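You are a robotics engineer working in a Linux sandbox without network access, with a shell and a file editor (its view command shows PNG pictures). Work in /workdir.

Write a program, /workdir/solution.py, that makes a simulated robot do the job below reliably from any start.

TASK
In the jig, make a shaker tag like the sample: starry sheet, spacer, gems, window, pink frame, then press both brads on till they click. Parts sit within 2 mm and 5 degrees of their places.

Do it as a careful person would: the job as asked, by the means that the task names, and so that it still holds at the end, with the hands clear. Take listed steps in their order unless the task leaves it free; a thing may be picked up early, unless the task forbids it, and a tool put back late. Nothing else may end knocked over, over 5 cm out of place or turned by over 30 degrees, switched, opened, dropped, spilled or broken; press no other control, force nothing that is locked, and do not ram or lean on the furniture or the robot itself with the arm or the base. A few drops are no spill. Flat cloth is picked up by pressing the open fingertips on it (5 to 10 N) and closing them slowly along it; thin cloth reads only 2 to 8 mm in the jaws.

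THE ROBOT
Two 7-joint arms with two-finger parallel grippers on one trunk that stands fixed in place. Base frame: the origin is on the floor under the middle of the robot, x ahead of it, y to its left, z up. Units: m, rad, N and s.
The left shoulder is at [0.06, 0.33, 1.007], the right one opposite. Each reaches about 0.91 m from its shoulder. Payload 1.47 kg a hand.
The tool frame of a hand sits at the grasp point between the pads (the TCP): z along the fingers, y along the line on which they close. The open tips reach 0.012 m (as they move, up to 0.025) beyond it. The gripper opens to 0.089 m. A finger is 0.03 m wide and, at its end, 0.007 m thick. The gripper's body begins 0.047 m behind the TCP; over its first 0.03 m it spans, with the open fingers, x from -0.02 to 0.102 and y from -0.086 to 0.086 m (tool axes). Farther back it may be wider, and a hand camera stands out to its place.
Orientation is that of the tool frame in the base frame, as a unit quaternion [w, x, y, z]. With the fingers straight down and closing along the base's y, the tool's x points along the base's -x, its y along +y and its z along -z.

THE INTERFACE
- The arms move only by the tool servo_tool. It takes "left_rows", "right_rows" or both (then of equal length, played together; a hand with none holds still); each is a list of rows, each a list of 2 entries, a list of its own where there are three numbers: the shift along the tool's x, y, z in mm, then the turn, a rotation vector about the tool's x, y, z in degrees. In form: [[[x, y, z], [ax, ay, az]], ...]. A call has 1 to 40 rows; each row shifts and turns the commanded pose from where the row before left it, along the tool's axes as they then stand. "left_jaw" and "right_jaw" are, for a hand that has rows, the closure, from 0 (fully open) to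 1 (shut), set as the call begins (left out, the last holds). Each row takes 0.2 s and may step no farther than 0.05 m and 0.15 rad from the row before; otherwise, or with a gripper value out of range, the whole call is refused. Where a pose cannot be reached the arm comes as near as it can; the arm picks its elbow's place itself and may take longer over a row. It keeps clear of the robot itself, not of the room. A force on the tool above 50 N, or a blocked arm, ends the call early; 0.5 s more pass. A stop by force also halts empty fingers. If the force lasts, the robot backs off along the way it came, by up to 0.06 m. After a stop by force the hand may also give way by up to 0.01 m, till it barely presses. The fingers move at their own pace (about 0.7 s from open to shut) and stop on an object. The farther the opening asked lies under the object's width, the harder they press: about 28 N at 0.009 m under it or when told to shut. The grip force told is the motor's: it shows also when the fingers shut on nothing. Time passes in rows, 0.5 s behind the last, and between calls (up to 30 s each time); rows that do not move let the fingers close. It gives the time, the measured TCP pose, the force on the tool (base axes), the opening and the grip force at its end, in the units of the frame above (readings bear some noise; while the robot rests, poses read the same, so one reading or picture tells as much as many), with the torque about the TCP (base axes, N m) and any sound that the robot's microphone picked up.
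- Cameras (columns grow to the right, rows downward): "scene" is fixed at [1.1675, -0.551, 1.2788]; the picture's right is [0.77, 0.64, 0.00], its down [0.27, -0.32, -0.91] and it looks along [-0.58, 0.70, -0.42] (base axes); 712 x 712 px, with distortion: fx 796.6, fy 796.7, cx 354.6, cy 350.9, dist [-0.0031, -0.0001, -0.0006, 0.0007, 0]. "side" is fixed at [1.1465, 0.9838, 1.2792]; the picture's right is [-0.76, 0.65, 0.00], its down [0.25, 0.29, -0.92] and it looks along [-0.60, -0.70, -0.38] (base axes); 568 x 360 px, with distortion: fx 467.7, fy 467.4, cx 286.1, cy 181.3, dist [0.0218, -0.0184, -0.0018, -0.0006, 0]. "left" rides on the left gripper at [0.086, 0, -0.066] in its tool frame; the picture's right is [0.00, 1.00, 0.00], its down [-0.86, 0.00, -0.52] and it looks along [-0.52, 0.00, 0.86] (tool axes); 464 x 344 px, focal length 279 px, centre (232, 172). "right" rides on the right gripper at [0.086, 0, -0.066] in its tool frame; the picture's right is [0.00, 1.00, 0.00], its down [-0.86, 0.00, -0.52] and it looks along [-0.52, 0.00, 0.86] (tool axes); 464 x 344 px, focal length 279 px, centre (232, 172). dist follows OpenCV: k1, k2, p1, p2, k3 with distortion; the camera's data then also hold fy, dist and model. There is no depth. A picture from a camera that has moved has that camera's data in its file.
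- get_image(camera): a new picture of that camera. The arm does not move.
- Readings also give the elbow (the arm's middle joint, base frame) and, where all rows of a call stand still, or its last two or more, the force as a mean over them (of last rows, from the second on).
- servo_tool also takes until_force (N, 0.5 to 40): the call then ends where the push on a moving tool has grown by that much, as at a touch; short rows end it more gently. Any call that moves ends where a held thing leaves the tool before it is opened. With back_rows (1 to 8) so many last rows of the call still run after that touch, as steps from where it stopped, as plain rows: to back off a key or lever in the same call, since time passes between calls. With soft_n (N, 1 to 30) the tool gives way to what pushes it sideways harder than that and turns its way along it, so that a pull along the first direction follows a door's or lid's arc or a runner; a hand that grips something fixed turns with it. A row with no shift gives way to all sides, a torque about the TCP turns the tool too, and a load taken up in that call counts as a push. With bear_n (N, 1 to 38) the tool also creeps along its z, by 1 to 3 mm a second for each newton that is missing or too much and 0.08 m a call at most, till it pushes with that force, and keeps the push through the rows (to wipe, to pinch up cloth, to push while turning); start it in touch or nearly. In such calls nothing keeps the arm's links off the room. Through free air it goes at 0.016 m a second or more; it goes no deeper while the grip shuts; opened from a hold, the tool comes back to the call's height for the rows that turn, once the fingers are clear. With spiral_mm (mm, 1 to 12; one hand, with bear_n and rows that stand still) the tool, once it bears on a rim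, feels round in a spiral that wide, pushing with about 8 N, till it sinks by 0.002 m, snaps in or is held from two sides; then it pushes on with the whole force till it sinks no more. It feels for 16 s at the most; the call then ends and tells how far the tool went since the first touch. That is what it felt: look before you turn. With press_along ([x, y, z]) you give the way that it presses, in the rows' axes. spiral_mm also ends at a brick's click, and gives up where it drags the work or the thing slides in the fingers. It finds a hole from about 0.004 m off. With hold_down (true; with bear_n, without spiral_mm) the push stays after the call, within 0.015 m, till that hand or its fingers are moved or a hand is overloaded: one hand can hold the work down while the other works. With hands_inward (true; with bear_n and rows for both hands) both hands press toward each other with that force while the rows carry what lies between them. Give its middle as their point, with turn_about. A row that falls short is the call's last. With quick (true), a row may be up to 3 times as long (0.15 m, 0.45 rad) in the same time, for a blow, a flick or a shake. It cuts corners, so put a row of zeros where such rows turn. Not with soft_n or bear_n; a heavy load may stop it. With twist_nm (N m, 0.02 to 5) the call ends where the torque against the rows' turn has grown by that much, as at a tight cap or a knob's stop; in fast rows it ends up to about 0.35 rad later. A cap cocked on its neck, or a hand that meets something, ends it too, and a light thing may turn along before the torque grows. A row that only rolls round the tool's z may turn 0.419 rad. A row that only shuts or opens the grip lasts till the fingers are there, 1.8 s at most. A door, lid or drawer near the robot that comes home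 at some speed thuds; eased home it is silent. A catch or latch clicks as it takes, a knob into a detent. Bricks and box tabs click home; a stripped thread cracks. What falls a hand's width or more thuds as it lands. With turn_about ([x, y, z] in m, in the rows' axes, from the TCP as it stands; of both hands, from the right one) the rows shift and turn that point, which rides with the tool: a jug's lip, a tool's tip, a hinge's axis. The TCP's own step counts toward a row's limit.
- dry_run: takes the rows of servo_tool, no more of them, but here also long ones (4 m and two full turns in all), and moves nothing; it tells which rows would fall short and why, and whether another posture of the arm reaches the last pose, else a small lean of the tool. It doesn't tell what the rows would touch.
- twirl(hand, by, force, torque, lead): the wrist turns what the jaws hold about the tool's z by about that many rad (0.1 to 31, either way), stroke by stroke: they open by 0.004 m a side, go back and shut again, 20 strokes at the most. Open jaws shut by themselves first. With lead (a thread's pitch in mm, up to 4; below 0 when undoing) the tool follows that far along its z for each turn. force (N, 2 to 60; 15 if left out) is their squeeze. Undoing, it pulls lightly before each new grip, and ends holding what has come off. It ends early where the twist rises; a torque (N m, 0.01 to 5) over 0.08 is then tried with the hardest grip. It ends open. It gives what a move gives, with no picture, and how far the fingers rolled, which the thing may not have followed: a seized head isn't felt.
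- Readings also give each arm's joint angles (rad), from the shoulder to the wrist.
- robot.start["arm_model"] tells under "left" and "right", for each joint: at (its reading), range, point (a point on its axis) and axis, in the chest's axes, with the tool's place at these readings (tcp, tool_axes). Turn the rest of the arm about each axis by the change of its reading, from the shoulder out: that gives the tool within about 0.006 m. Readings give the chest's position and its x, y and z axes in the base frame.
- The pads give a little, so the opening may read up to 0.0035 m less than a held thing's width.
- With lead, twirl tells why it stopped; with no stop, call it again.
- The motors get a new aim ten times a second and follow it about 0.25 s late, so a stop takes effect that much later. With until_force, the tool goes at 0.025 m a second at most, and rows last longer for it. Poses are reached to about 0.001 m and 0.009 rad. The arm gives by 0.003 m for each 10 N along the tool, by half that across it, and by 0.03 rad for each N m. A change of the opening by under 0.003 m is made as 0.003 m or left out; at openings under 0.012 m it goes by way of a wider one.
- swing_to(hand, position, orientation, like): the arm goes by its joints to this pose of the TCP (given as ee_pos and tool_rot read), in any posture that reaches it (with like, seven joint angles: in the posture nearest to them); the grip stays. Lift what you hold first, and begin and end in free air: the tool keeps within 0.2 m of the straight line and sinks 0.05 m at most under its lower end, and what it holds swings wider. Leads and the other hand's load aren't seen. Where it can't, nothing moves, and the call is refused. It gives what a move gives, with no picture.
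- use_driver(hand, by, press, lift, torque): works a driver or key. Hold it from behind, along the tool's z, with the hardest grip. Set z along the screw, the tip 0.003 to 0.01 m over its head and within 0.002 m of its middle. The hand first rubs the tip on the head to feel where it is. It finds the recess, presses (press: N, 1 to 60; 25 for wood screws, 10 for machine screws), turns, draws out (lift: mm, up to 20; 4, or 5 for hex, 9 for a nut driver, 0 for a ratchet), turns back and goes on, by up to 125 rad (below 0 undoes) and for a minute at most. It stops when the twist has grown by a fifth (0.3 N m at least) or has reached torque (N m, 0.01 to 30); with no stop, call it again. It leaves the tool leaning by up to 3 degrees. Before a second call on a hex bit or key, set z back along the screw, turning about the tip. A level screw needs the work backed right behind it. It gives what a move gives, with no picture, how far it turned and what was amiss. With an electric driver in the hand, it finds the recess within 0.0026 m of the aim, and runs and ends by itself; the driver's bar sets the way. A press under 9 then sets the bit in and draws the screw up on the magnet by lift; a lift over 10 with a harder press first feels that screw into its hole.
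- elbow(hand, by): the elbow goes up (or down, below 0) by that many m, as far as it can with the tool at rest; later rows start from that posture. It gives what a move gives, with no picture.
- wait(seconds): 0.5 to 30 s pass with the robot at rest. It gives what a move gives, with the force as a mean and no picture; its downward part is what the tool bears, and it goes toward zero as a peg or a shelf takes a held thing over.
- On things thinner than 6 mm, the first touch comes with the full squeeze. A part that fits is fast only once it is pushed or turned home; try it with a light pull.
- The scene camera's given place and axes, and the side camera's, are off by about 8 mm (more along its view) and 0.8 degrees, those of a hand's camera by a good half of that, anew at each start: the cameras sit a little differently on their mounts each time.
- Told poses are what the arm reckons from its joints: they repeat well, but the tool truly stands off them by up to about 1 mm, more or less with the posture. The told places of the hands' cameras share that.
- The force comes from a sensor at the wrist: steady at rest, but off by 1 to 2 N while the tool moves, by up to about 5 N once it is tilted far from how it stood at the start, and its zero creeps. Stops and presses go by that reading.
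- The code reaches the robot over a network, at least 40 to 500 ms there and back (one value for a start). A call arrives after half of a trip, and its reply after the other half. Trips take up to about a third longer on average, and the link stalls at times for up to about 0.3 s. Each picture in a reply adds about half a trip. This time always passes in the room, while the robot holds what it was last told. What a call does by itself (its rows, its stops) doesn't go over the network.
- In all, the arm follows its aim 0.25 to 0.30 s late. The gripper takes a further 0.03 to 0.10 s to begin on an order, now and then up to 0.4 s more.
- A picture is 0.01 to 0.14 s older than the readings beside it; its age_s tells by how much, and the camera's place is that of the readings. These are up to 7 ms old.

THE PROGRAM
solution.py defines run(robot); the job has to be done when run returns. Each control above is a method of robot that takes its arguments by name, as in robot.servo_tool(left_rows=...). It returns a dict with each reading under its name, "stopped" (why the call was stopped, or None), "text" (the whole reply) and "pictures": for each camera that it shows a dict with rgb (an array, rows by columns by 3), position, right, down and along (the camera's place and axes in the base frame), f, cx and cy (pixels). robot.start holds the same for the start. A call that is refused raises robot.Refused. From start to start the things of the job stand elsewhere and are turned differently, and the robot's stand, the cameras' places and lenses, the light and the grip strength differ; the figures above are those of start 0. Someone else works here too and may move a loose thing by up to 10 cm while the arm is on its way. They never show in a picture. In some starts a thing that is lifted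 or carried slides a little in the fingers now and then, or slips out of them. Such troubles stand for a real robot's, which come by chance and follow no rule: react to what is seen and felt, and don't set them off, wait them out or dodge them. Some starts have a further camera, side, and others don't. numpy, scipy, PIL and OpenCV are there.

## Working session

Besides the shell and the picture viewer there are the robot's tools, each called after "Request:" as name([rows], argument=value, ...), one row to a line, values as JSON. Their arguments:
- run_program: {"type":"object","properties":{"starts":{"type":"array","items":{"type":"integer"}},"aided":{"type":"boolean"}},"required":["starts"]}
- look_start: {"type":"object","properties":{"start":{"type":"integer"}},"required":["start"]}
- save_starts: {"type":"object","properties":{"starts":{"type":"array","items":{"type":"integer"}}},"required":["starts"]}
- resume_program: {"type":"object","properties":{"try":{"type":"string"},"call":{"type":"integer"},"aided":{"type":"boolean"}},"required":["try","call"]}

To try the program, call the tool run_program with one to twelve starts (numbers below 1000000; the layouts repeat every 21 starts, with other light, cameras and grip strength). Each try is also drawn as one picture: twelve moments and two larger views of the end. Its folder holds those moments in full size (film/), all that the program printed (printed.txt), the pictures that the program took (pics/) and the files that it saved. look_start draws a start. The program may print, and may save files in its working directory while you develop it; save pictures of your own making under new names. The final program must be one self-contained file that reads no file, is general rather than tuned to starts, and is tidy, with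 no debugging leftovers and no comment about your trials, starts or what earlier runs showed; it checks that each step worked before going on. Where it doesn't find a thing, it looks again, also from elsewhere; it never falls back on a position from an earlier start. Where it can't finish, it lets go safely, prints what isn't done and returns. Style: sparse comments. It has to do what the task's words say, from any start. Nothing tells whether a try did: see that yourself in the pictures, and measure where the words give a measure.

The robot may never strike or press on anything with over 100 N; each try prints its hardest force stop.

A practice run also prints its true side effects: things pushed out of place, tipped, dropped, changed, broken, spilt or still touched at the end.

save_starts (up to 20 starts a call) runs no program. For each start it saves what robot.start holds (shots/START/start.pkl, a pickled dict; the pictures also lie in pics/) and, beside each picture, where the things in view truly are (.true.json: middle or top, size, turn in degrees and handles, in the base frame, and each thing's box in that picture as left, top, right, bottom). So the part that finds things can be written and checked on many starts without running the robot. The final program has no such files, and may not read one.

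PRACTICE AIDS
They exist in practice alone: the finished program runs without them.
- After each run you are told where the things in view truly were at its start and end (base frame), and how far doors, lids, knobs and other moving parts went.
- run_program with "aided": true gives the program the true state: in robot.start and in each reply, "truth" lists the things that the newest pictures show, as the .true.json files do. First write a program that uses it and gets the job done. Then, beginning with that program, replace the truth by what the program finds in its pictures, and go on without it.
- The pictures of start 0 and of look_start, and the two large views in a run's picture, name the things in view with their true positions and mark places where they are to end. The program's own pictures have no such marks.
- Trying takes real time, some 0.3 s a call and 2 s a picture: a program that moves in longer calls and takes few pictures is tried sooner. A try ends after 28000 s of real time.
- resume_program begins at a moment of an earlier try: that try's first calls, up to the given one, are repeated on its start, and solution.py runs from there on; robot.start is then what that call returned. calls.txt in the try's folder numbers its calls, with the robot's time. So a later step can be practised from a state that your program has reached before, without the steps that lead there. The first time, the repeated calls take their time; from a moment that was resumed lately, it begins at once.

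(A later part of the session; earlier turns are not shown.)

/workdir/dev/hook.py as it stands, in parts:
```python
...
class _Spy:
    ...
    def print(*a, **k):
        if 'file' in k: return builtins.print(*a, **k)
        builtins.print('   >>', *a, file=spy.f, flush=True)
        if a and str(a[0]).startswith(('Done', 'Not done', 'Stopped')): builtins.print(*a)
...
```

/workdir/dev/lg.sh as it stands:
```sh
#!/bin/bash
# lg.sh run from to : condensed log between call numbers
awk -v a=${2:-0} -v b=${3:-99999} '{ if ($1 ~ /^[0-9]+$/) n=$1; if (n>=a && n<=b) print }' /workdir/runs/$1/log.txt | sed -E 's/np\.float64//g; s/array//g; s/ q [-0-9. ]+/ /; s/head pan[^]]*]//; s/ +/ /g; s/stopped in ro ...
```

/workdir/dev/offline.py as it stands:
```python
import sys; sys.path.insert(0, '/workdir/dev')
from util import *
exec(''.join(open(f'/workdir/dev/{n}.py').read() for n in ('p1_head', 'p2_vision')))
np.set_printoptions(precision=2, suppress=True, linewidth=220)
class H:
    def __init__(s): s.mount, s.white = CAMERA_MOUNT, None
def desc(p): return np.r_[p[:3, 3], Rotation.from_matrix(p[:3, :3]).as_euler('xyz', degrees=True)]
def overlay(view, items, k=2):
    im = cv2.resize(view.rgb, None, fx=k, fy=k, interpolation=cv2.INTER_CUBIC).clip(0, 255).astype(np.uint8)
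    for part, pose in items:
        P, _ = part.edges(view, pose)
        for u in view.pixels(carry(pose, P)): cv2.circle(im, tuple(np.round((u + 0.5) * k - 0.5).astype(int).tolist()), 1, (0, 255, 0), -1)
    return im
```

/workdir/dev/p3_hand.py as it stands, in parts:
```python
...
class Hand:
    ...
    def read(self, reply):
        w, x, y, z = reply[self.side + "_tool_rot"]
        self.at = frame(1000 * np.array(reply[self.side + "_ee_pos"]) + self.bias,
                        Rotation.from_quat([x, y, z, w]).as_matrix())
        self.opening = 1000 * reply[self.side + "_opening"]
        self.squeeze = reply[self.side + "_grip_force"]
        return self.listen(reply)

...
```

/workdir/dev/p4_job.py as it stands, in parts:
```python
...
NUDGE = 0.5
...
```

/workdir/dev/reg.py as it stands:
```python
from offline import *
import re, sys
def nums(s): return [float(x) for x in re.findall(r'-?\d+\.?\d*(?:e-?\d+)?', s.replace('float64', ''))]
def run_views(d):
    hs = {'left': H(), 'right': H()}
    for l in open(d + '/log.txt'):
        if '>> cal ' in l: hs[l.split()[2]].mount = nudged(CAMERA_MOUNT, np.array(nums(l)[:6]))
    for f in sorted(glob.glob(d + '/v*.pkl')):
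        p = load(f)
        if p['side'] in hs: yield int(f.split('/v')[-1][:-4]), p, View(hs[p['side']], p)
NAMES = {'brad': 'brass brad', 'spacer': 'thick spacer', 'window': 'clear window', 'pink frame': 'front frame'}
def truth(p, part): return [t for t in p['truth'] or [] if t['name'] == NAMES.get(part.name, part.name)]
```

Request:
run_program(starts=[5,15,16,17,19], aided=true)

```text
start 5: the program ran to its end; ended at 817 s after 543 calls; force stops 0; side effects: none; picture: runs/020_start5/film.png
truly, at the start (base frame, m): starry sheet middle [0.718, -0.107, 0.773], turned -74.0 degrees; thick spacer middle [0.722, 0.485, 0.778], turned -109.0 degrees; clear window middle [0.693, -0.02, 0.773], turned -74.0 degrees; front frame middle [0.693, 0.399, 0.773], turned -109.0 degrees; red gem middle [0.617, 0.348, 0.768], turned -109.0 degrees; gold gem middle [0.721, 0.313, 0.768], turned -109.0 degrees; green gem middle [0.669, 0.33, 0.768], turned -109.0 degrees; brass brad middle [0.71, -0.185, 0.769], turned -74.0 degrees; brass brad middle [0.767, -0.169, 0.769], turned -74.0 degrees; tag back middle [0.701, 0.17, 0.78], turned -90.0 degrees; tag jig middle [0.695, 0.17, 0.764], turned -90.0 degrees; gem tray middle [0.697, 0.414, 0.765], turned -109.0 degrees
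truly, at the end (base frame, m): starry sheet middle [0.69, 0.171, 0.771], turned -90.0 degrees; thick spacer middle [0.69, 0.171, 0.778], turned -90.0 degrees; clear window middle [0.689, 0.171, 0.785], turned -90.0 degrees; front frame middle [0.69, 0.171, 0.787], turned -90.0 degrees; red gem middle [0.723, 0.169, 0.777], turned -126.0 degrees; gold gem middle [0.688, 0.17, 0.777], turned -122.0 degrees; green gem middle [0.655, 0.169, 0.777], turned -124.0 degrees; brass brad middle [0.75, 0.17, 0.795], turned -47.0 degrees; brass brad middle [0.628, 0.171, 0.795], turned 42.0 degrees; gem tray middle [0.697, 0.414, 0.765], turned -109.0 degrees; tag back middle [0.7, 0.17, 0.78], turned -90.0 degrees; tag jig middle [0.695, 0.17, 0.764], turned -90.0 degrees
truly, parts that move: press cover plate turns from 0 (shut) to 108 (open) degrees: 0 at the start, 0 to 0 on the way, 0 at the end; press bed slides from 0 (shut) to 250 (open) mm: 0 at the start, 0 to 0 on the way, 0 at the end; cover of the winter card turns from 0 (shut) to 170 (open) degrees: -0 at the start, -0 to -0 on the way, -0 at the end; roller bearings slides from 0 (shut) to 3 (open) mm: -0 at the start, -0 to -0 on the way, -0 at the end; press roller turns from 0 (shut) to 360 (open) degrees: -0 at the start, -0 to -0 on the way, -0 at the end; press crank turns from 0 (shut) to 1800 (open) degrees: 0 at the start, 0 to 0 on the way, 0 at the end; floating hinge of the press cover slides from 0 (shut) to 1 (open) mm: -0.3 at the start, -0.3 to -0.3 on the way, -0.3 at the end
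Done: the tag is assembled and both brads clicked.

start 15: the program ran to its end; ended at 557 s after 436 calls; force stops 0; side effects: none; picture: runs/020_start15/film.png
truly, at the start (base frame, m): starry sheet middle [0.676, -0.116, 0.773], turned -97.0 degrees; thick spacer middle [0.661, 0.427, 0.778], turned -89.0 degrees; clear window middle [0.688, -0.026, 0.773], turned -97.0 degrees; front frame middle [0.663, 0.337, 0.773], turned -89.0 degrees; red gem middle [0.609, 0.262, 0.768], turned -89.0 degrees; gold gem middle [0.719, 0.265, 0.768], turned -89.0 degrees; green gem middle [0.664, 0.264, 0.768], turned -89.0 degrees; brass brad middle [0.637, -0.184, 0.769], turned -97.0 degrees; brass brad middle [0.697, -0.192, 0.769], turned -97.0 degrees; gem tray middle [0.662, 0.352, 0.765], turned -89.0 degrees; tag back middle [0.701, 0.12, 0.78], turned -90.0 degrees; tag jig middle [0.695, 0.12, 0.764], turned -90.0 degrees; brad tray middle [0.678, -0.101, 0.765], turned -97.0 degrees
truly, at the end (base frame, m): starry sheet middle [0.69, 0.121, 0.771], turned -90.0 degrees; thick spacer middle [0.69, 0.121, 0.778], turned -90.0 degrees; clear window middle [0.689, 0.121, 0.785], turned -90.0 degrees; front frame middle [0.689, 0.121, 0.787], turned -90.0 degrees; red gem middle [0.724, 0.121, 0.777], turned -98.0 degrees; gold gem middle [0.689, 0.121, 0.777], turned -100.0 degrees; green gem middle [0.655, 0.121, 0.777], turned -26.0 degrees; brass brad middle [0.75, 0.12, 0.795], turned -76.0 degrees; brass brad middle [0.628, 0.12, 0.795], turned -74.0 degrees; gem tray middle [0.663, 0.352, 0.765], turned -89.0 degrees; paper sheet middle [0.881, 0.655, 0.761], its own corners [[0.86, 0.782, 0.759], [0.757, 0.688, 0.759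], [0.902, 0.528, 0.762], [1.005, 0.622, 0.762]], 100% lying open; paper sheet middle [0.884, 0.66, 0.761], its own corners [[0.86, 0.786, 0.759], [0.759, 0.69, 0.759], [0.907, 0.533, 0.762], [1.009, 0.629, 0.762]], 100% lying open
truly, parts that move: press cover plate turns from 0 (shut) to 108 (open) degrees: 0 at the start, 0 to 0 on the way, 0 at the end; press bed slides from 0 (shut) to 250 (open) mm: 0 at the start, 0 to 0 on the way, 0 at the end; cover of the winter card turns from 0 (shut) to 170 (open) degrees: -0 at the start, -0 to -0 on the way, -0 at the end
Done: the tag is assembled and both brads clicked.

start 16: the program ran to its end; ended at 567 s after 442 calls; force stops 0; side effects: none; picture: runs/020_start16/film.png
truly, at the start (base frame, m): starry sheet middle [0.651, -0.091, 0.773], turned -103.0 degrees; thick spacer middle [0.722, 0.474, 0.778], turned -101.0 degrees; clear window middle [0.672, -0.004, 0.773], turned -103.0 degrees; front frame middle [0.705, 0.386, 0.773], turned -101.0 degrees; red gem middle [0.637, 0.324, 0.768], turned -101.0 degrees; gold gem middle [0.746, 0.304, 0.768], turned -101.0 degrees; green gem middle [0.691, 0.314, 0.768], turned -101.0 degrees; brass brad middle [0.606, -0.155, 0.769], turned -103.0 degrees; brass brad middle [0.664, -0.169, 0.769], turned -103.0 degrees; gem tray middle [0.708, 0.401, 0.765], turned -101.0 degrees; tag back middle [0.701, 0.17, 0.78], turned -90.0 degrees; tag jig middle [0.695, 0.17, 0.764], turned -90.0 degrees; brad tray middle [0.655, -0.077, 0.765], turned -103.0 degrees
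truly, at the end (base frame, m): starry sheet middle [0.689, 0.169, 0.771], turned -90.0 degrees; thick spacer middle [0.689, 0.17, 0.778], turned -90.0 degrees; clear window middle [0.689, 0.17, 0.785], turned -90.0 degrees; front frame middle [0.689, 0.17, 0.787], turned -90.0 degrees; red gem middle [0.721, 0.17, 0.777], turned -112.0 degrees; gold gem middle [0.689, 0.17, 0.777], turned -113.0 degrees; green gem middle [0.654, 0.17, 0.777], turned -114.0 degrees; brass brad middle [0.75, 0.17, 0.795], turned -75.0 degrees; brass brad middle [0.628, 0.17, 0.795], turned -77.0 degrees; gem tray middle [0.708, 0.4, 0.765], turned -101.0 degrees; tag back middle [0.7, 0.17, 0.78], turned -90.0 degrees; tag jig middle [0.695, 0.17, 0.764], turned -90.0 degrees
truly, parts that move: press cover plate turns from 0 (shut) to 108 (open) degrees: 0 at the start, 0 to 0 on the way, 0 at the end; press bed slides from 0 (shut) to 250 (open) mm: 0 at the start, 0 to 0 on the way, 0 at the end; cover of the winter card turns from 0 (shut) to 170 (open) degrees: -0 at the start, -0 to -0 on the way, -0 at the end
Done: the tag is assembled and both brads clicked.

start 17: the program ran to its end; ended at 645 s after 466 calls; force stops 0; side effects: none; picture: runs/020_start17/film.png
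truly, at the start (base frame, m): starry sheet middle [0.671, -0.258, 0.773], turned -98.0 degrees; thick spacer middle [0.717, 0.274, 0.778], turned -107.0 degrees; clear window middle [0.685, -0.169, 0.773], turned -98.0 degrees; front frame middle [0.69, 0.188, 0.773], turned -107.0 degrees; red gem middle [0.616, 0.135, 0.768], turned -107.0 degrees; gold gem middle [0.721, 0.102, 0.768], turned -107.0 degrees; green gem middle [0.669, 0.119, 0.768], turned -107.0 degrees; brass brad middle [0.631, -0.326, 0.769], turned -98.0 degrees; brass brad middle [0.69, -0.335, 0.769], turned -98.0 degrees; gem tray middle [0.695, 0.203, 0.765], turned -107.0 degrees; brad tray middle [0.674, -0.243, 0.765], turned -98.0 degrees; tag back middle [0.751, -0.03, 0.78], turned -90.0 degrees; tag jig middle [0.745, -0.03, 0.764], turned -90.0 degrees
truly, at the end (base frame, m): starry sheet middle [0.739, -0.031, 0.771], turned -90.0 degrees; thick spacer middle [0.739, -0.031, 0.778], turned -90.0 degrees; clear window middle [0.739, -0.031, 0.785], turned -90.0 degrees; front frame middle [0.739, -0.031, 0.787], turned -90.0 degrees; red gem middle [0.773, -0.031, 0.777], turned -129.0 degrees; gold gem middle [0.739, -0.03, 0.777], turned -107.0 degrees; green gem middle [0.704, -0.03, 0.777], turned -107.0 degrees; brass brad middle [0.678, -0.031, 0.795], turned -78.0 degrees; brass brad middle [0.8, -0.031, 0.795], turned -78.0 degrees; brad tray middle [0.674, -0.243, 0.765], turned -98.0 degrees; gem tray middle [0.695, 0.203, 0.765], turned -107.0 degrees
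truly, parts that move: cover of the winter card turns from 0 (shut) to 170 (open) degrees: -0 at the start, -0 to -0 on the way, -0 at the end; press cover plate turns from 0 (shut) to 108 (open) degrees: 0 at the start, 0 to 0 on the way, 0 at the end; press bed slides from 0 (shut) to 250 (open) mm: 0 at the start, 0 to 0 on the way, 0 at the end; floating hinge of the press cover slides from 0 (shut) to 1 (open) mm: -0.3 at the start, -0.3 to -0.3 on the way, -0.3 at the end
Done: the tag is assembled and both brads clicked.

start 19: the program ran to its end; ended at 605 s after 472 calls; force stops 0; side effects: none; picture: runs/020_start19/film.png
truly, at the start (base frame, m): starry sheet middle [0.595, -0.253, 0.773], turned -85.0 degrees; thick spacer middle [0.645, 0.317, 0.778], turned -106.0 degrees; clear window middle [0.586, -0.164, 0.773], turned -85.0 degrees; front frame middle [0.62, 0.231, 0.773], turned -106.0 degrees; red gem middle [0.547, 0.176, 0.768], turned -106.0 degrees; gold gem middle [0.652, 0.145, 0.768], turned -106.0 degrees; green gem middle [0.599, 0.161, 0.768], turned -106.0 degrees; brass brad middle [0.571, -0.329, 0.769], turned -85.0 degrees; brass brad middle [0.631, -0.323, 0.769], turned -85.0 degrees; brad tray middle [0.593, -0.238, 0.765], turned -85.0 degrees; tag back middle [0.651, 0.02, 0.78], turned -90.0 degrees; tag jig middle [0.645, 0.02, 0.764], turned -90.0 degrees; gem tray middle [0.624, 0.245, 0.765], turned -106.0 degrees
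truly, at the end (base frame, m): starry sheet middle [0.639, 0.02, 0.771], turned -90.0 degrees; thick spacer middle [0.639, 0.021, 0.778], turned -90.0 degrees; clear window middle [0.639, 0.021, 0.785], turned -90.0 degrees; front frame middle [0.639, 0.021, 0.787], turned -90.0 degrees; red gem middle [0.672, 0.02, 0.777], turned -108.0 degrees; gold gem middle [0.639, 0.021, 0.777], turned -109.0 degrees; green gem middle [0.604, 0.021, 0.777], turned -108.0 degrees; brass brad middle [0.7, 0.02, 0.795], turned -57.0 degrees; brass brad middle [0.578, 0.02, 0.795], turned -51.0 degrees; gem tray middle [0.625, 0.245, 0.765], turned -106.0 degrees; brad tray middle [0.593, -0.238, 0.765], turned -85.0 degrees; paper sheet middle [0.831, 0.555, 0.761], its own corners [[0.81, 0.682, 0.759], [0.707, 0.588, 0.759], [0.852, 0.428, 0.762], [0.955, 0.522, 0.762]], 100% lying open; paper sheet middle [0.834, 0.56, 0.761], its own corners [[0.81, 0.686, 0.759], [0.709, 0.59, 0.759], [0.857, 0.433, 0.762], [0.959, 0.529, 0.762]], 100% lying open
truly, parts that move: cover of the winter card turns from 0 (shut) to 170 (open) degrees: -0 at the start, -0 to -0 on the way, -0 at the end; press cover plate turns from 0 (shut) to 108 (open) degrees: 0 at the start, 0 to 0 on the way, 0 at the end; press bed slides from 0 (shut) to 250 (open) mm: 0 at the start, 0 to 0 on the way, 0 at the end; floating hinge of the press cover slides from 0 (shut) to 1 (open) mm: -0.3 at the start, -0.3 to -0.3 on the way, -0.3 at the end
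Done: the tag is assembled and both brads clicked.
```

```bash
cd /workdir/dev && python summ.py 020 | cut -c1-330
```

```text
== 020_start15
 call 691.8 121.3 770.8 0.1 e1.00 calr 691.1 118.6 770.6 -0.1 e1.00 S
54 starry l L19 flF-6.35 g(0.2 0.0 0.3 0.0 s0.75) d7.3 dn(0.1 -0.4 3.3) R(0.3 -0.1 -0.3 s0.83)
84 spacer l L10 flF-8.44 g(0.2 0.3 -0.4 -0.3 s0.60) d8.4 dn(0.3 -0.4 0.1) R(0.6 -0.1 0.1 s0.93)
115 red ge l L0 flT-0.09 g(0.6 -0.2 -0.3 -0.3 s0.86) dn(0.1 0.3 8.2) g(-0.3 0.4 0.0 0.5 s0.78) R(1.1 0.0 0.0 s0.73) g(-0.1 -0.1 -0.0 -0.0 s0.77) R(0.4 0.1 0.0 s0.71)
155 gold g l L0 flT0.11 h162(-0.7 0.1 -0.0 s0.27) g(0.1 0.5 -0.4 -0.0 s0.84) dn(0.5 -0.2 8.3) g(-0.2 -0.5 0.0 0.1 s0.96) R(0.4 -0.8 0.0 s0.85) !184 NUDGE [ 0.39 -0.79  0.  ] [ 0.12 -0.09 -0.47] g(0.2 0.3 0.1 -0.0 s0.96) R(-1.2 0.6 0.0 s0.76) !194 NUDGE [-1.16  0.61  0.  ] [-0.06 -0.17 -0.83] g(0.1 -0.2 0.0 -0.0 s0.95) R(-1.3 0.3
223 green  l L0 flT-1.03 g(0.1 0.3 -0.4 -0.0 s0.82) dn(-0.1 -0.8 8.5) dn(-0.3 0.3 8.6) g(-0.6 -0.3 0.1 0.0 s0.81) R(0.1 0.5 0.0 s0.78) !256 NUDGE [0.09 0.51 0.  ] [-0.32 -0.38 -0.56] g(0.5 -0.1 0.2 -0.0 s0.81) R(-0.6 0.5 0.0 s0.75) !266 NUDGE [-0.64  0.53  0.  ] [-0.52  0.3  -0.33] g(-0.1 -0.0 0.1 0.0 s0.81) R(-1.4 0.3 0.0 s0.76
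296 window l L10 flF-5.92 g(0.3 0.1 0.1 0.1 s0.79) d8.4 dn(-0.6 -0.0 2.6) R(-0.6 0.3 -0.0 s1.00)
322 pink f l L10 flF-5.84 h333(0.2 -0.1 -6.1 -0.7 3.4 -0.1 s0.76) g(-0.6 0.5 -0.3 -0.2 s0.47) d8.2 dn(0.6 0.0 0.8) R(0.7 -0.2 -0.2 s0.99)
354 brad l l L18 flT-0.65 g(0.8 -0.2 -0.3 0.1 s0.80) d2.5 dn(-1.0 -0.5 3.5) R(-0.5 -0.3 1.0 s0.49)
379 PRESS left 8 t0.3 b15:-0.1 [snap@386] b25:-1.4
397 brad r r L6 flT-0.32 g(-0.1 0.5 -0.0 -0.2 s0.60) d3.2 dn(-0.1 -0.1 2.8) R(-1.0 -0.7 1.0 s0.61)
422 PRESS left 0 t-0.1 b15:-0.6 [snap@432] b25:-1.4 !436 Done: the tag is assembled and both brads clicked.
== 020_start16
 call 691.1 170.9 770.9 -0.1 e1.00 calr 691.4 169.4 771.0 0.0 e1.00 S
54 starry l L10 flF-5.73 g(0.1 -0.2 0.1 -0.0 s0.78) d8.1 dn(-0.5 0.0 1.7) R(-0.6 -0.2 -0.3 s0.79)
81 spacer l L10 flF-8.61 g(-0.6 -0.3 -0.2 0.1 s0.64) d9.0 dn(-0.2 0.8 -0.7) R(-0.3 1.1 0.0 s0.95)
112 red ge l L0 flT0.09 h122(0.9 0.1 0.0 s0.53) g(-0.4 1.1 -0.2 0.2 s0.91) dn(0.7 -0.1 8.0) g(0.0 0.3 -0.1 0.2 s0.78) R(0.8 0.1 0.0 s0.70) !144 NUDGE [0.77 0.12 0.  ] [ 0.35 -0.32 -0.92] g(0.1 0.0 -0.0 -0.0 s0.76) R(-1.3 0.1 0.0 s0.62) g(0.1 -0.1 0.1 -0.1 s0.79) R(-1.7 -0.1 0.0 s0.58) !162 NUDGE [-1.74 -0.11  0.  ] [-0.37  0.26 
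183 gold g l L0 flT-0.52 h190(0.5 -0.1 -0.0 s0.28) g(0.2 0.4 -0.4 -0.0 s0.86) dn(0.9 -0.1 8.1) dn(0.5 -0.3 8.4) g(0.3 -0.8 -0.3 0.1 s0.96) R(0.2 -0.0 0.0 s0.75)
222 green  l L0 flT-0.6 g(-0.2 0.1 -0.3 -0.0 s0.93) dn(1.0 0.1 8.8) dn(-0.2 -0.2 9.2) g(0.5 -0.6 0.0 0.0 s0.83) R(-0.7 0.4 0.0 s0.68) !255 NUDGE [-0.7   0.42  0.  ] [-0.09 -0.82 -1.03] g(-0.0 0.1 0.0 0.0 s0.83) R(-1.2 0.6 0.0 s0.74) !265 NUDGE [-1.22  0.6   0.  ] [ 0.07 -0.4  -0.82] g(0.0 -0.0 -0.0 -0.1 s0.81) R(-1.3 0.5 0.0 s0.
293 window l L10 flF-6.25 g(0.5 0.0 -0.2 -0.0 s0.80) d8.8 dn(-0.2 0.2 2.2) R(-0.3 0.1 -0.1 s0.98)
319 pink f l L10 flF-7.61 h330(0.0 -0.1 -5.8 -0.7 3.2 -0.1 s0.75) g(-0.4 0.2 -0.4 -0.1 s0.52) d8.1 dn(0.6 0.2 0.9) R(0.4 -0.4 -0.5 s0.98)
357 brad l l L6 flT-0.43 g(0.5 -0.2 -0.4 -0.1 s0.87) d4.5 dn(-0.8 0.3 1.5) R(-0.5 0.6 1.0 s0.47)
385 PRESS left 8 t0.1 b15:-0.6 [snap@392] b25:-1.9
403 brad r r L15 flT-0.2 h410(-1.1 -0.2 0.0 s0.54) g(-0.1 -0.4 -0.3 0.4 s0.81) d4.6 dn(0.1 -0.2 1.4) R(0.1 0.2 1.0 s0.59)
428 PRESS left 0 t-0.3 b15:-0.5 [snap@438] b25:-1.6 !442 Done: the tag is assembled and both brads clicked.
== 020_start17
 calr 738.9 -30.7 770.6 -0.1 e1.00 call 739.5 -30.8 769.4 -0.0 e1.00 S
60 starry r L10 flF-6.74 g(0.3 -0.2 0.3 -0.1 s0.72) d8.3 dn(-0.7 0.3 1.8) R(-0.7 0.6 0.1 s0.76)
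99 spacer l L19 flF-7.55 h110(-0.0 -0.1 -4.3 s0.60) g(-0.6 0.4 0.0 0.1 s0.58) d7.2 dn(-0.5 -0.5 -0.4) R(-0.3 -0.1 0.1 s0.89)
133 red ge r L18 flT-0.1 g(-1.2 0.5 -0.2 0.4 s0.76) dn(0.1 -0.2 11.2) g(0.5 -0.2 0.1 -0.1 s0.78) R(-0.5 0.1 0.0 s0.71)
168 gold g l L18 flT0.21 g(0.1 -0.4 -0.1 0.0 s0.91) dn(0.6 -0.5 10.7) dn(0.1 -0.6 11.0) g(-0.2 0.2 -0.1 0.0 s0.96) R(0.7 -0.8 0.0 s0.91) !204 NUDGE [ 0.74 -0.82  0.  ] [ 0.03 -0.42 -0.2 ] g(0.2 0.1 -0.1 -0.0 s0.96) R(-1.2 0.6 0.0 s0.89) !214 NUDGE [-1.21  0.62  0.  ] [ 0.14 -0.22 -0.38] g(-0.0 -0.1 0.1 0.0 s0.96) R(-1.3 0.8 0.0 
247 green  l L9 flT0.21 g(0.0 -0.4 0.2 0.1 s0.86) dn(0.2 0.3 11.4) g(0.1 0.3 0.2 0.0 s0.82) R(0.4 0.3 0.0 s0.83) !276 NUDGE [0.4  0.32 0.  ] [-0.08 -0.04  0.05] g(0.3 -0.0 0.1 0.0 s0.82) R(-0.6 0.7 0.0 s0.84) !286 NUDGE [-0.56  0.68  0.  ] [-0.24 -0.02  0.05] g(-0.0 0.1 0.2 -0.1 s0.82) R(-1.2 0.4 0.0 s0.85) !296 NUDGE [-1.16  0.
319 window r L10 flF-4.57 g(-0.1 -0.1 0.0 -0.2 s0.66) d7.9 dn(0.0 0.2 3.1) R(0.1 0.3 -0.3 s0.88)
357 pink f l L19 flF-7.12 g(0.0 -0.2 -0.1 -0.2 s0.44) d6.8 dn(0.2 -0.3 2.1) R(-0.1 -0.1 -0.1 s0.90)
389 brad r r L24 flT0.74 g(0.1 -0.1 0.1 0.1 s0.86) d3.9 dn(0.2 -0.4 2.1) R(0.2 0.2 1.0 s0.68)
414 PRESS right 24 t0.3 b15:0.1 b25:-0.1 [snap@422] [blocked@422] b32:-0.7
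430 brad r r L0 flT0.17 g(0.9 -0.3 -0.0 0.0 s0.71) d4.3 dn(0.5 0.5 1.7) R(-1.1 0.3 1.0 s0.59)
455 PRESS right 0 t0.3 b15:0.2 [snap@462] b25:-0.9 !466 Done: the tag is assembled and both brads clicked.
== 020_start19
 call 640.1 20.9 771.0 0.1 e0.98 calr 640.9 21.0 770.4 0.1 e1.00 S
57 starry r L10 flF-7.39 g(-0.4 -0.4 0.1 0.0 s0.76) d8.6 dn(-0.5 0.5 2.6) R(-0.4 0.4 -0.2 s0.70)
90 spacer l L10 flF-8.96 g(-0.4 0.2 -0.1 0.0 s0.57) d9.6 dn(-0.5 0.1 -0.2) R(-0.4 0.3 -0.2 s0.94)
130 red ge l L0 flT0.39 g(-0.4 0.3 -0.2 -0.0 s0.79) dn(0.4 0.4 8.4) g(0.1 -1.0 0.1 0.0 s0.78) R(0.3 0.5 0.0 s0.65) !159 NUDGE [0.32 0.45 0.  ] [ 0.35 -0.29 -0.41] g(0.1 0.1 0.1 0.0 s0.78) R(-0.8 0.6 0.0 s0.68) !169 NUDGE [-0.79  0.62  0.  ] [-0.62  0.06 -0.43] g(-0.1 0.1 -0.1 -0.0 s0.78) R(-0.9 0.5 0.0 s0.66) !179 NUDGE [-0.92  
202 gold g l L0 flT0.43 h215(0.0 0.9 0.0 s0.38) g(-0.1 0.2 -0.3 -0.0 s0.78) dn(0.3 -0.3 8.6) g(0.0 -0.1 -0.2 -0.1 s0.97) R(0.3 0.3 0.0 s0.84)
234 green  l L0 flT0.13 g(0.1 -0.4 -0.3 -0.0 s0.79) dn(0.6 0.1 8.3) g(0.0 0.5 0.1 0.0 s0.83) R(0.6 0.2 0.0 s0.76) !263 NUDGE [0.58 0.16 0.  ] [-0.38 -0.08 -0.48] g(-0.2 0.0 0.0 0.0 s0.82) R(-0.7 0.6 0.0 s0.75) !273 NUDGE [-0.69  0.61  0.  ] [-0.09 -0.13 -0.76] g(0.1 0.0 -0.0 -0.0 s0.82) R(-1.1 0.6 0.0 s0.71) !283 NUDGE [-1.1   0
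306 window r L10 flF-6.79 g(-0.6 0.0 -0.1 -0.2 s0.75) d8.8 dn(-0.3 -0.5 2.2) R(-0.1 -0.0 -0.3 s0.86)
338 pink f l L10 flF-7.12 g(-0.0 -0.1 -0.2 -0.2 s0.40) d7.1 dn(0.3 0.5 1.9) R(0.2 0.8 -0.5 s0.98)
388 brad r r L9 flT-0.98 g(0.6 0.6 -0.3 -0.1 s0.94) d4.6 dn(-0.2 0.8 1.4) R(-0.7 0.2 1.0 s0.65)
413 PRESS left 8 t-0.1 [snap@422] b15:-1.2
433 brad r r L0 flT0.53 g(-0.5 0.1 -0.2 0.1 s0.89) d4.1 dn(-0.1 -0.2 1.9) R(-0.8 -0.8 1.0 s0.61)
458 PRESS left 0 t-0.1 b15:-0.3 [snap@468] b25:-1.5 !472 Done: the tag is assembled and both brads clicked.
== 020_start5
 call 690.0 168.6 770.5 0.0 e1.00 calr 689.8 168.5 770.6 -0.1 e1.00 S
57 starry r L34 flF-6.14 g(0.1 -0.6 0.1 0.1 s0.64) d8.2 dn(0.6 0.3 1.0) R(1.5 0.2 0.3 s0.59)
87 spacer l L10 flF-8.0 g(0.8 -0.5 -0.1 -0.0 s0.61) d8.4 dn(0.4 0.1 -0.8) R(0.1 -0.0 -0.1 s0.94)
118 red ge l L0 flT0.1 g(0.4 0.2 -0.4 -0.1 s0.78) dn(0.5 0.0 9.0) g(-0.5 -0.4 0.0 0.1 s0.79) R(0.8 0.9 0.0 s0.72) !147 NUDGE [0.85 0.86 0.  ] [-0.18 -0.27 -0.54] g(0.1 -0.1 0.0 0.0 s0.79) R(-1.7 -0.1 0.0 s0.70) !157 NUDGE [-1.73 -0.11  0.  ] [-0.67 -1.02 -0.52] g(-0.2 0.1 -0.1 -0.0 s0.78) R(-1.1 -1.4 0.0 s0.67) g(0.1 0.0 -0.1 -0
188 gold g l L0 flT0.5 g(0.1 -0.0 -0.4 0.0 s0.83) dn(0.7 -0.5 9.1) dn(0.3 0.2 8.9) g(-0.3 0.5 -0.0 -0.1 s0.91) R(0.7 0.5 0.0 s0.82) g(0.1 0.1 0.1 0.1 s0.92) R(0.1 0.9 0.0 s0.77) !232 NUDGE [0.13 0.95 0.  ] [ 0.74  0.53 -0.29] g(0.1 -0.0 0.1 -0.1 s0.92) R(-1.4 0.8 0.0 s0.79) !242 NUDGE [-1.41  0.81  0.  ] [-0.41 -0.14 -0.67] g(-0
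265 green  l L0 flT-0.16 g(-0.1 0.1 -0.5 -0.1 s0.80) dn(0.1 0.4 8.4) g(0.2 -0.1 0.1 -0.0 s0.82) R(-0.3 0.6 0.0 s0.72) !294 NUDGE [-0.35  0.58  0.  ] [ 0.07  0.3  -0.63] g(-0.4 0.0 0.2 0.1 s0.81) R(-0.5 1.7 0.0 s0.75) !304 NUDGE [-0.53  1.68  0.  ] [-0.12 -0.09 -0.35] g(-0.2 0.2 0.1 -0.0 s0.82) R(-0.9 -0.8 0.0 s0.72) !314 NUDGE [
334 window l L10 flF-6.11 h345(-0.0 -0.2 0.1 1.7 -0.1 0.0 s0.78) g(-0.1 -0.1 -0.1 -0.0 s0.74) d8.5 dn(-0.3 0.7 2.5) R(-0.1 0.1 -0.1 s0.99)
369 pink f l L10 flF-7.0 g(-0.3 0.7 -0.3 -0.0 s0.56) d5.6 dn(0.9 -0.3 3.4) R(0.7 0.3 -0.6 s0.97)
401 brad r r L42 flT1.11 !406 PICK FAILED
423 brad l l L33 flT0.58 g(0.6 0.4 -0.3 0.4 s0.70) d2.8 dn(-0.1 -0.6 3.2) R(0.2 -0.6 1.0 s0.46)
448 PRESS left 8 t0.2 b15:-0.2 [snap@455] b25:-1.7
505 brad r r L15 flT-0.58 g(-0.5 1.3 -0.6 0.0 s0.84) d4.9 dn(-0.0 0.1 1.1) R(-0.1 0.2 1.0 s0.57)
530 PRESS left 0 t0.2 [snap@539] b15:-1.0 !543 Done: the tag is assembled and both brads clicked.
```

```bash
cd /workdir/dev && ./lg.sh 020_start15 180 222; ./lg.sh 020_start5 395 425;  ./lg.sh 020_start5 456 505
```

```text
181 IMG left
 >> register [-0.23 -0.51 0.04 0. -0.01 0.08] 0.96
 >> RESULT gold gem [ 0.39 -0.79 0. 0. 0. 0. ] 0.85 True
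182 servo l t231 689.7 121.5 832.1 F [0.0, -0.3, -0.3] o0.0 g17 {'jaw': 1.0}
183 servo l t232 690.1 120.5 815.0 F [0.1, -0.5, 0.1] o0.0 g17 
184 servo l t235 689.9 120.6 811.1 F [0.1, -0.4, 0.3] o0.0 g19 {'until_force': 2.5} row 10 : FORCE
 >> NUDGE [ 0.39 -0.79 0. ] [ 0.12 -0.09 -0.47]
185 servo l t236 690.1 120.5 811.1 F [0.5, -0.5, 1.7] o0.0 g19 
186 servo l t238 689.1 121.0 811.0 F [1.1, -1.2, 3.3] o0.0 g19 
187 servo l t239 688.9 121.4 814.9 F [0.3, -0.4, -0.7] o0.0 g18 
188 servo l t240 688.5 121.5 832.9 F [0.1, -0.2, -0.2] o0.0 g17 
189 servo l t241 653.8 123.9 824.1 F [0.3, -0.3, -0.1] o88.3 g0 {'jaw': 0.0}
191 IMG left
 >> register [ 0.18 0.26 0.15 -0. -0.01 -0.03] 0.96
 >> RESULT gold gem [-1.16 0.61 0. 0. 0. 0. ] 0.76 True
192 servo l t244 688.3 122.0 831.0 F [0.3, -0.4, -0.3] o0.0 g19 {'jaw': 1.0}
193 servo l t245 687.9 121.7 815.8 F [0.3, -0.6, -0.4] o0.0 g18 
194 servo l t248 688.4 121.9 810.8 F [0.0, -0.3, 0.4] o0.0 g19 {'until_force': 2.5} row 11 : FORCE
 >> NUDGE [-1.16 0.61 0. ] [-0.06 -0.17 -0.83]
195 servo l t249 688.6 121.9 810.8 F [0.2, -0.3, 2.0] o0.0 g19 
196 servo l t251 688.9 121.6 810.8 F [-1.2, 0.8, 4.1] o0.0 g19 
197 servo l t252 689.6 121.9 814.3 F [0.4, -0.2, -0.1] o0.0 g18 
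198 servo l t253 689.2 122.1 833.5 F [0.1, -0.3, 0.1] o0.0 g18 
199 servo l t254 653.0 123.1 823.1 F [0.1, -0.2, 0.0] o88.7 g0 {'jaw': 0.0}
201 IMG left
 >> register [ 0.1 -0.17 0. -0. -0.01 -0.01] 0.95
 >> RESULT gold gem [-1.3 0.32 0. 0. 0. -0. ] 0.79 True
202 servo l t257 688.4 122.8 832.1 F [0.2, -0.3, -0.3] o0.0 g16 {'jaw': 1.0}
203 servo l t258 687.7 120.3 815.3 F [0.2, -0.4, 0.0] o0.0 g16 
204 servo l t261 689.2 121.2 811.0 F [0.1, -0.2, 0.5] o0.0 g17 {'until_force': 2.5} row 10 : FORCE
 >> NUDGE [-1.3 0.32 0. ] [ 0.88 -0.46 -0.68]
205 servo l t262 688.9 121.6 811.0 F [0.0, -0.4, 2.2] o0.0 g19 
206 servo l t264 690.6 120.7 811.0 F [0.7, -0.4, 3.6] o0.0 g19 
207 servo l t265 690.3 120.9 813.9 F [0.3, -0.5, -0.2] o0.0 g16 
208 servo l t266 689.7 121.1 834.3 F [0.3, -0.2, -0.3] o0.0 g16 
209 servo l t267 653.2 123.0 823.1 F [0.2, -0.8, 0.1] o88.7 g0 {'jaw': 0.0}
211 IMG left
 >> register [-0.03 -0.03 -0.13 0. -0.01 0.02] 0.95
 >> RESULT gold gem [-0.19 0.13 0. 0. 0. -0. ] 0.81 True
 >> spot green gem []
 >> spot green gem [(([665.98, 265.31, 763.63]), 0.52)]
212 servo l t270 614.2 289.5 829.1 F [0.7, -0.9, -0.1] o30.4 g0 {'jaw': 0.66}
214 IMG left
 >> spot green gem [(([645.68, 288.46, 763.63]), 0.31)]
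215 servo l t272 644.1 288.2 830.0 F [0.7, -0.3, -0.2] o30.4 g0 {'jaw': 0.66}
217 IMG left
 >> spot green gem [(([645.91, 288.35, 763.63]), 0.41), (([646.06, 288.34, 763.63]), 0.4)]
 >> triangulated [645.33 288.65 762.68] 0.07
218 servo l t276 637.8 343.3 829.5 F [0.5, -0.4, -0.2] o30.4 g0 {'jaw': 0.66}
220 IMG left
 >> spot green gem [(([646.44, 288.26, 762.68]), 0.44), (([646.44, 288.25, 762.68]), 0.44)]
221 servo l t278 645.1 288.8 830.2 F [1.0, -0.1, -0.2] o30.4 g0 {'jaw': 0.66}
395 swing r t587 705.9 -183.4 900.6 F [-1.0, -3.0, 0.8] o62.5 g0 
396 servo r t588 705.4 -184.6 834.3 F [-1.2, -2.4, 0.8] o25.5 g0 {'jaw': 0.71}
398 IMG right
 >> spot brad [(([ 709.18, -186.73, 763.64]), 1.04), (([ 766.41, -169.84, 763.64]), 0.74), (([ 766.39, -169.77, 763.64]), 0.74)]
399 servo r t591 759.8 -171.8 833.8 F [-1.2, -2.7, 0.9] o25.5 g0 {'jaw': 0.71}
401 IMG right
 >> spot brad [(([ 767.08, -170.17, 763.64]), 0.99), (([ 767.03, -170.23, 763.64]), 0.99)]
 >> triangulated [ 766.86 -169.97 762.04] 0.37
 >> PUT brad right [ 766.86 -169.97 762.04 0. 0. 12.77] lean 42
402 servo r t594 759.6 -170.4 833.8 F [-1.4, -2.8, 0.7] o25.5 g0 
403 servo r t596 760.2 -170.8 811.1 F [-1.5, -2.9, 0.8] o25.5 g0 {'until_force': 4}
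404 servo r t601 759.5 -171.0 791.4 F [-1.0, -2.6, 1.5] o25.5 g0 {'until_force': 3} row 21 : FORCE
 >> floor True 1.11 763.1
405 servo r t602 759.3 -171.2 792.1 F [-1.2, -2.9, 1.0] o25.5 g0 
406 servo r t603 759.3 -171.1 792.3 F [-1.3, -2.7, 0.9] o4.7 g0 {'jaw': 0.94}
 >> PICK FAILED
407 servo r t605 759.3 -171.2 792.3 F [-1.1, -2.7, 0.8] o26.0 g0 {'jaw': 0.71}
 >> spot brad [(([ 766.5 , -170.26, 763.64]), 0.72), (([ 709.67, -186.96, 763.64]), 0.63)]
 >> spot brad [(([853.72, 82.13, 763.64]), 0.5), (([721.19, 311.55, 763.64]), 0.38)]
408 servo r t606 758.8 -171.7 834.5 F [-0.9, -2.4, 0.7] o26.0 g0 
409 servo r t608 706.1 -183.3 833.4 F [-1.2, -2.7, 0.8] o26.0 g0 {'jaw': 0.71}
411 IMG right
 >> spot brad [(([ 709.22, -187.18, 762.04]), 1.02)]
412 servo r t610 702.0 -187.2 833.7 F [-1.2, -2.8, 0.8] o26.0 g0 {'jaw': 0.71}
414 IMG right
 >> spot brad [(([ 709.29, -186.92, 762.04]), 1.01), (([ 709.25, -186.85, 762.04]), 1.0)]
 >> triangulated [ 709.75 -186.97 767.67] 0.11
415 servo r t614 702.0 -187.7 893.8 F [-1.1, -2.8, 0.8] o26.0 g0 
416 swing r t616 520.0 -519.3 980.7 F [-0.3, -0.7, 0.2] o26.0 g0 
417 swing l t619 664.0 -147.4 900.0 F [0.1, 1.4, 0.5] o62.8 g0 
418 servo l t622 662.5 -149.4 835.4 F [-0.3, 1.4, 0.6] o26.0 g0 {'jaw': 0.71}
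420 IMG left
 >> spot brad [(([ 709.2 , -185.75, 767.67]), 0.95), (([ 709.28, -185.83, 767.67]), 0.95), (([ 699.06, -156.56, 767.67]), 0.9)]
421 servo l t625 706.2 -181.9 833.6 F [-0.2, 1.5, 0.5] o26.0 g0 {'jaw': 0.71}
423 IMG left
 >> spot brad [(([ 710.61, -186.83, 767.67]), 0.95), (([ 710.45, -186.77, 767.67]), 0.94)]
 >> triangulated [ 709.84 -186.18 762.85] 0.03
 >> PUT brad left [ 709.84 -186.18 762.85 0. 0. -38.46] lean 33
424 servo l t627 706.3 -182.0 834.0 F [-0.3, 1.4, 0.4] o26.0 g0 
425 servo l t629 706.3 -182.4 812.6 F [-0.5, 1.3, 0.6] o26.0 g0 {'until_force': 4}
456 servo l t681 759.3 169.6 826.0 F [0.0, 1.2, 3.2] o0.0 g22 {'bear_n': 2, 'soft_n': 2, 'press_along': [-0.10477359950882062, -0.0019279190274008491, 0.9944942312422876]
457 servo l t683 759.4 169.7 849.8 F [-0.4, 1.7, 0.7] o0.0 g23 
 >> spot brad [(([ 766.5 , -170.26, 763.64]), 0.72), (([ 709.67, -186.96, 763.64]), 0.63)]
 >> spot brad [(([853.72, 82.13, 763.64]), 0.5), (([721.19, 311.55, 763.64]), 0.38)]
458 servo l t685 759.8 169.2 890.3 F [-0.4, 1.5, 0.8] o0.0 g23 
459 swing l t688 521.4 520.7 981.4 F [-0.4, 1.7, 0.6] o0.0 g23 
460 swing r t690 713.2 -180.7 903.0 F [-0.6, -1.3, 0.5] o26.0 g0 
461 servo r t691 712.4 -182.7 834.0 F [-0.5, -1.5, 0.6] o26.0 g0 {'jaw': 0.71}
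463 IMG right
 >> spot brad []
464 servo r t694 727.8 -170.1 899.6 F [-1.2, -2.1, 0.7] o88.7 g0 {'jaw': 0.0}
466 IMG right
 >> spot brad [(([ 698.92, -157.11, 763.64]), 1.01)]
467 servo r t699 685.1 -102.6 833.4 F [0.1, 0.4, 0.3] o25.5 g0 {'jaw': 0.71}
469 IMG right
 >> spot brad [(([ 698.82, -156.67, 763.64]), 1.08), (([ 698.92, -156.68, 763.64]), 1.07)]
470 servo r t702 699.6 -155.3 833.8 F [-0.3, 0.8, 0.1] o25.5 g0 {'jaw': 0.71}
472 IMG right
 >> spot brad [(([ 698.75, -157.13, 763.64]), 0.96), (([ 698.79, -157.11, 763.64]), 0.96)]
 >> triangulated [ 698.81 -156.62 762.6 ] 0.16
473 servo r t708 646.0 -169.5 833.0 F [-0.5, -1.6, 0.5] o25.5 g0 {'jaw': 0.71}
475 IMG right
 >> spot brad [(([ 699.14, -156.73, 762.6 ]), 0.8), (([ 699.17, -156.75, 762.6 ]), 0.79)]
476 servo r t710 698.2 -157.2 832.8 F [-0.4, -1.8, 0.4] o25.5 g0 {'jaw': 0.71}
478 IMG right
 >> spot brad [(([ 698.31, -157.46, 762.6 ]), 1.17), (([ 698.27, -157.44, 762.6 ]), 1.16)]
 >> triangulated [ 699.41 -156.96 765.29] 0.36
479 servo r t714 698.3 -156.9 893.9 F [-0.4, -1.7, 0.3] o25.5 g0 
480 swing r t716 520.3 -519.4 979.9 F [-0.6, -0.4, 0.0] o25.5 g0 
481 swing l t719 686.8 -94.8 903.6 F [-0.3, 1.3, 0.5] o0.0 g23 
482 servo l t722 685.3 -98.3 834.0 F [-0.4, 1.5, 0.5] o26.0 g0 {'jaw': 0.71}
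484 IMG left
 >> spot brad [(([ 699.49, -156.18, 765.29]), 1.06), (([ 699.46, -156.22, 765.29]), 1.05)]
485 servo l t724 697.7 -149.4 834.0 F [-0.3, 1.5, 0.2] o26.0 g0 {'jaw': 0.71}
487 IMG left
 >> spot brad [(([ 699.66, -157.11, 765.29]), 1.13), (([ 699.67, -157.13, 765.29]), 1.13)]
 >> triangulated [ 699.62 -156.69 762.36] 0.01
488 servo l t728 698.0 -149.5 894.7 F [-0.2, 1.5, 0.3] o26.0 g0 
489 swing l t732 520.7 521.5 980.4 F [-0.1, 1.7, 0.8] o26.0 g0 
490 swing r t734 645.9 -169.7 902.1 F [-0.4, -1.5, 0.2] o25.5 g0 
491 servo r t735 646.0 -171.2 834.5 F [-0.8, -1.6, 0.5] o25.5 g0 {'jaw': 0.71}
493 IMG right
 >> spot brad [(([ 698.89, -156.76, 762.36]), 0.83), (([ 698.98, -156.75, 762.36]), 0.82)]
494 servo r t738 699.3 -156.4 833.0 F [-0.5, -1.7, 0.3] o25.5 g0 {'jaw': 0.71}
496 IMG right
 >> spot brad [(([ 698.39, -157.02, 762.36]), 1.14), (([ 698.36, -157.1 , 762.36]), 1.13)]
 >> triangulated [ 699.14 -156.81 764.08] 0.08
497 servo r t742 734.3 -189.3 960.2 F [-1.0, -3.1, 0.8] o88.5 g0 {'jaw': 0.0}
499 IMG right
 >> spot brad [(([ 699.12, -156.98, 763.64]), 0.98)]
500 servo r t748 684.7 -101.0 834.1 F [-0.3, 0.8, -0.3] o25.5 g0 {'jaw': 0.71}
502 IMG right
 >> spot brad [(([ 698.97, -156.81, 763.64]), 1.05), (([ 698.98, -156.8 , 763.64]), 1.05)]
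503 servo r t751 699.7 -156.1 832.0 F [-0.1, 0.4, -0.4] o25.5 g0 {'jaw': 0.71}
505 IMG right
 >> spot brad [(([ 698.76, -156.75, 763.64]), 1.02), (([ 698.71, -156.75, 763.64]), 1.01)]
 >> triangulated [ 698.88 -156.85 763.92] 0.13
 >> PUT brad right [ 698.88 -156.85 763.92 0. 0. -74.83] lean 15
```

```bash
cd /workdir/dev && cat > n1.py <<'E'
from reg import *
rows=[];first=[]
for d in sorted(glob.glob(f'/workdir/runs/{sys.argv[1]}*')):
    L=open(d+'/log.txt').read().split('\n'); pend=None; fresh=False
    for i,l in enumerate(L):
        if '>> PUT' in l: fresh='gem' in l; lean=int(l.split()[-1])
        if '>> down' in l: dn=nums(l)[:2]
        if '>> NUDGE' in l:
            P=[np.array(nums(L[k].split(' t',1)[1])[1:4]) for k in (i-1,i+1,i+2,i+3)]
            pend=(np.array(nums(l)[:2]),P)
        if '>> RESULT' in l and 'gem' in l:
            r=np.array(nums(l)[:2])
            if fresh: first.append(np.r_[r,dn,lean]); fresh=False
            if pend:
                o,P=pend; pend=None
                rows.append(np.r_[o,r,r-o,(P[1]-P[0])[:2],(P[2]-P[0])[:2],(P[3]-P[0])[:2]])
R=np.array(rows); F=np.array(first)
if len(R): print(R[:14]); print(R.mean(0)); print(R.std(0)); print('gem-tool',(R[:,4:6]-R[:,8:10]).mean(0),(R[:,4:6]-R[:,8:10]).std(0))
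print(len(F),F.mean(0),F.std(0),np.sort(np.linalg.norm(F[:,:2],axis=1))[-6:])
E
python n1.py 020
```

```text
[[ 0.39 -0.79 -1.16  0.61 -1.55  1.4   0.2  -0.1  -0.8   0.4  -1.    0.8 ]
 [-1.16  0.61 -1.3   0.32 -0.14 -0.29  0.2   0.    0.5  -0.3   1.2   0.  ]
 [-1.3   0.32 -0.19  0.13  1.11 -0.19 -0.3   0.4   1.4  -0.5   1.1  -0.3 ]
 [ 0.09  0.51 -0.64  0.53 -0.73  0.02  0.2   0.    0.2   0.   -0.4   0.1 ]
 [-0.64  0.53 -1.4   0.34 -0.76 -0.19  0.1   0.    0.1   0.    0.1  -0.8 ]
 [-1.4   0.34  0.14  0.81  1.54  0.47 -0.1  -0.6   0.3  -0.7   1.2   0.  ]
 [ 0.14  0.81 -0.86 -0.17 -1.   -0.98  0.1   0.1  -0.1  -0.1  -0.7  -0.1 ]
 [ 0.77  0.12 -1.28  0.05 -2.05 -0.07  0.2   0.   -0.1   0.   -1.5  -0.3 ]
 [-1.74 -0.11 -1.87 -0.31 -0.13 -0.2   0.3  -0.2   0.7  -0.8   0.7  -0.1 ]
 [-0.7   0.42 -1.22  0.6  -0.52  0.18  0.1   0.    0.1   0.    0.2   0.5 ]
 [-1.22  0.6  -1.33  0.51 -0.11 -0.09  0.1   0.    0.1   0.    0.4   0.1 ]
 [-3.44  1.01 -0.73  0.97  2.71 -0.04  0.1   0.    3.2  -0.4   2.4  -0.2 ]
 [ 0.74 -0.82 -1.21  0.62 -1.95  1.44  0.1  -0.1  -0.8   0.5  -1.1   1.3 ]
 [-1.21  0.62 -1.29  0.75 -0.08  0.13  0.   -0.1   0.3  -0.5   0.7  -0.8 ]]
[-0.69  0.31 -0.93  0.27 -0.24 -0.04 -0.04  0.02  0.29 -0.17  0.29 -0.11]
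[0.87 0.6  0.45 0.64 1.02 0.88 0.32 0.3  0.69 0.4  0.94 0.71]
gem-tool [-0.54  0.13] [0.61 0.74]
15 [0.33 0.18 0.25 0.01 3.  ] [0.5  0.45 0.27 0.29 6.29] [0.82 0.83 0.88 1.1  1.15 1.21]
```

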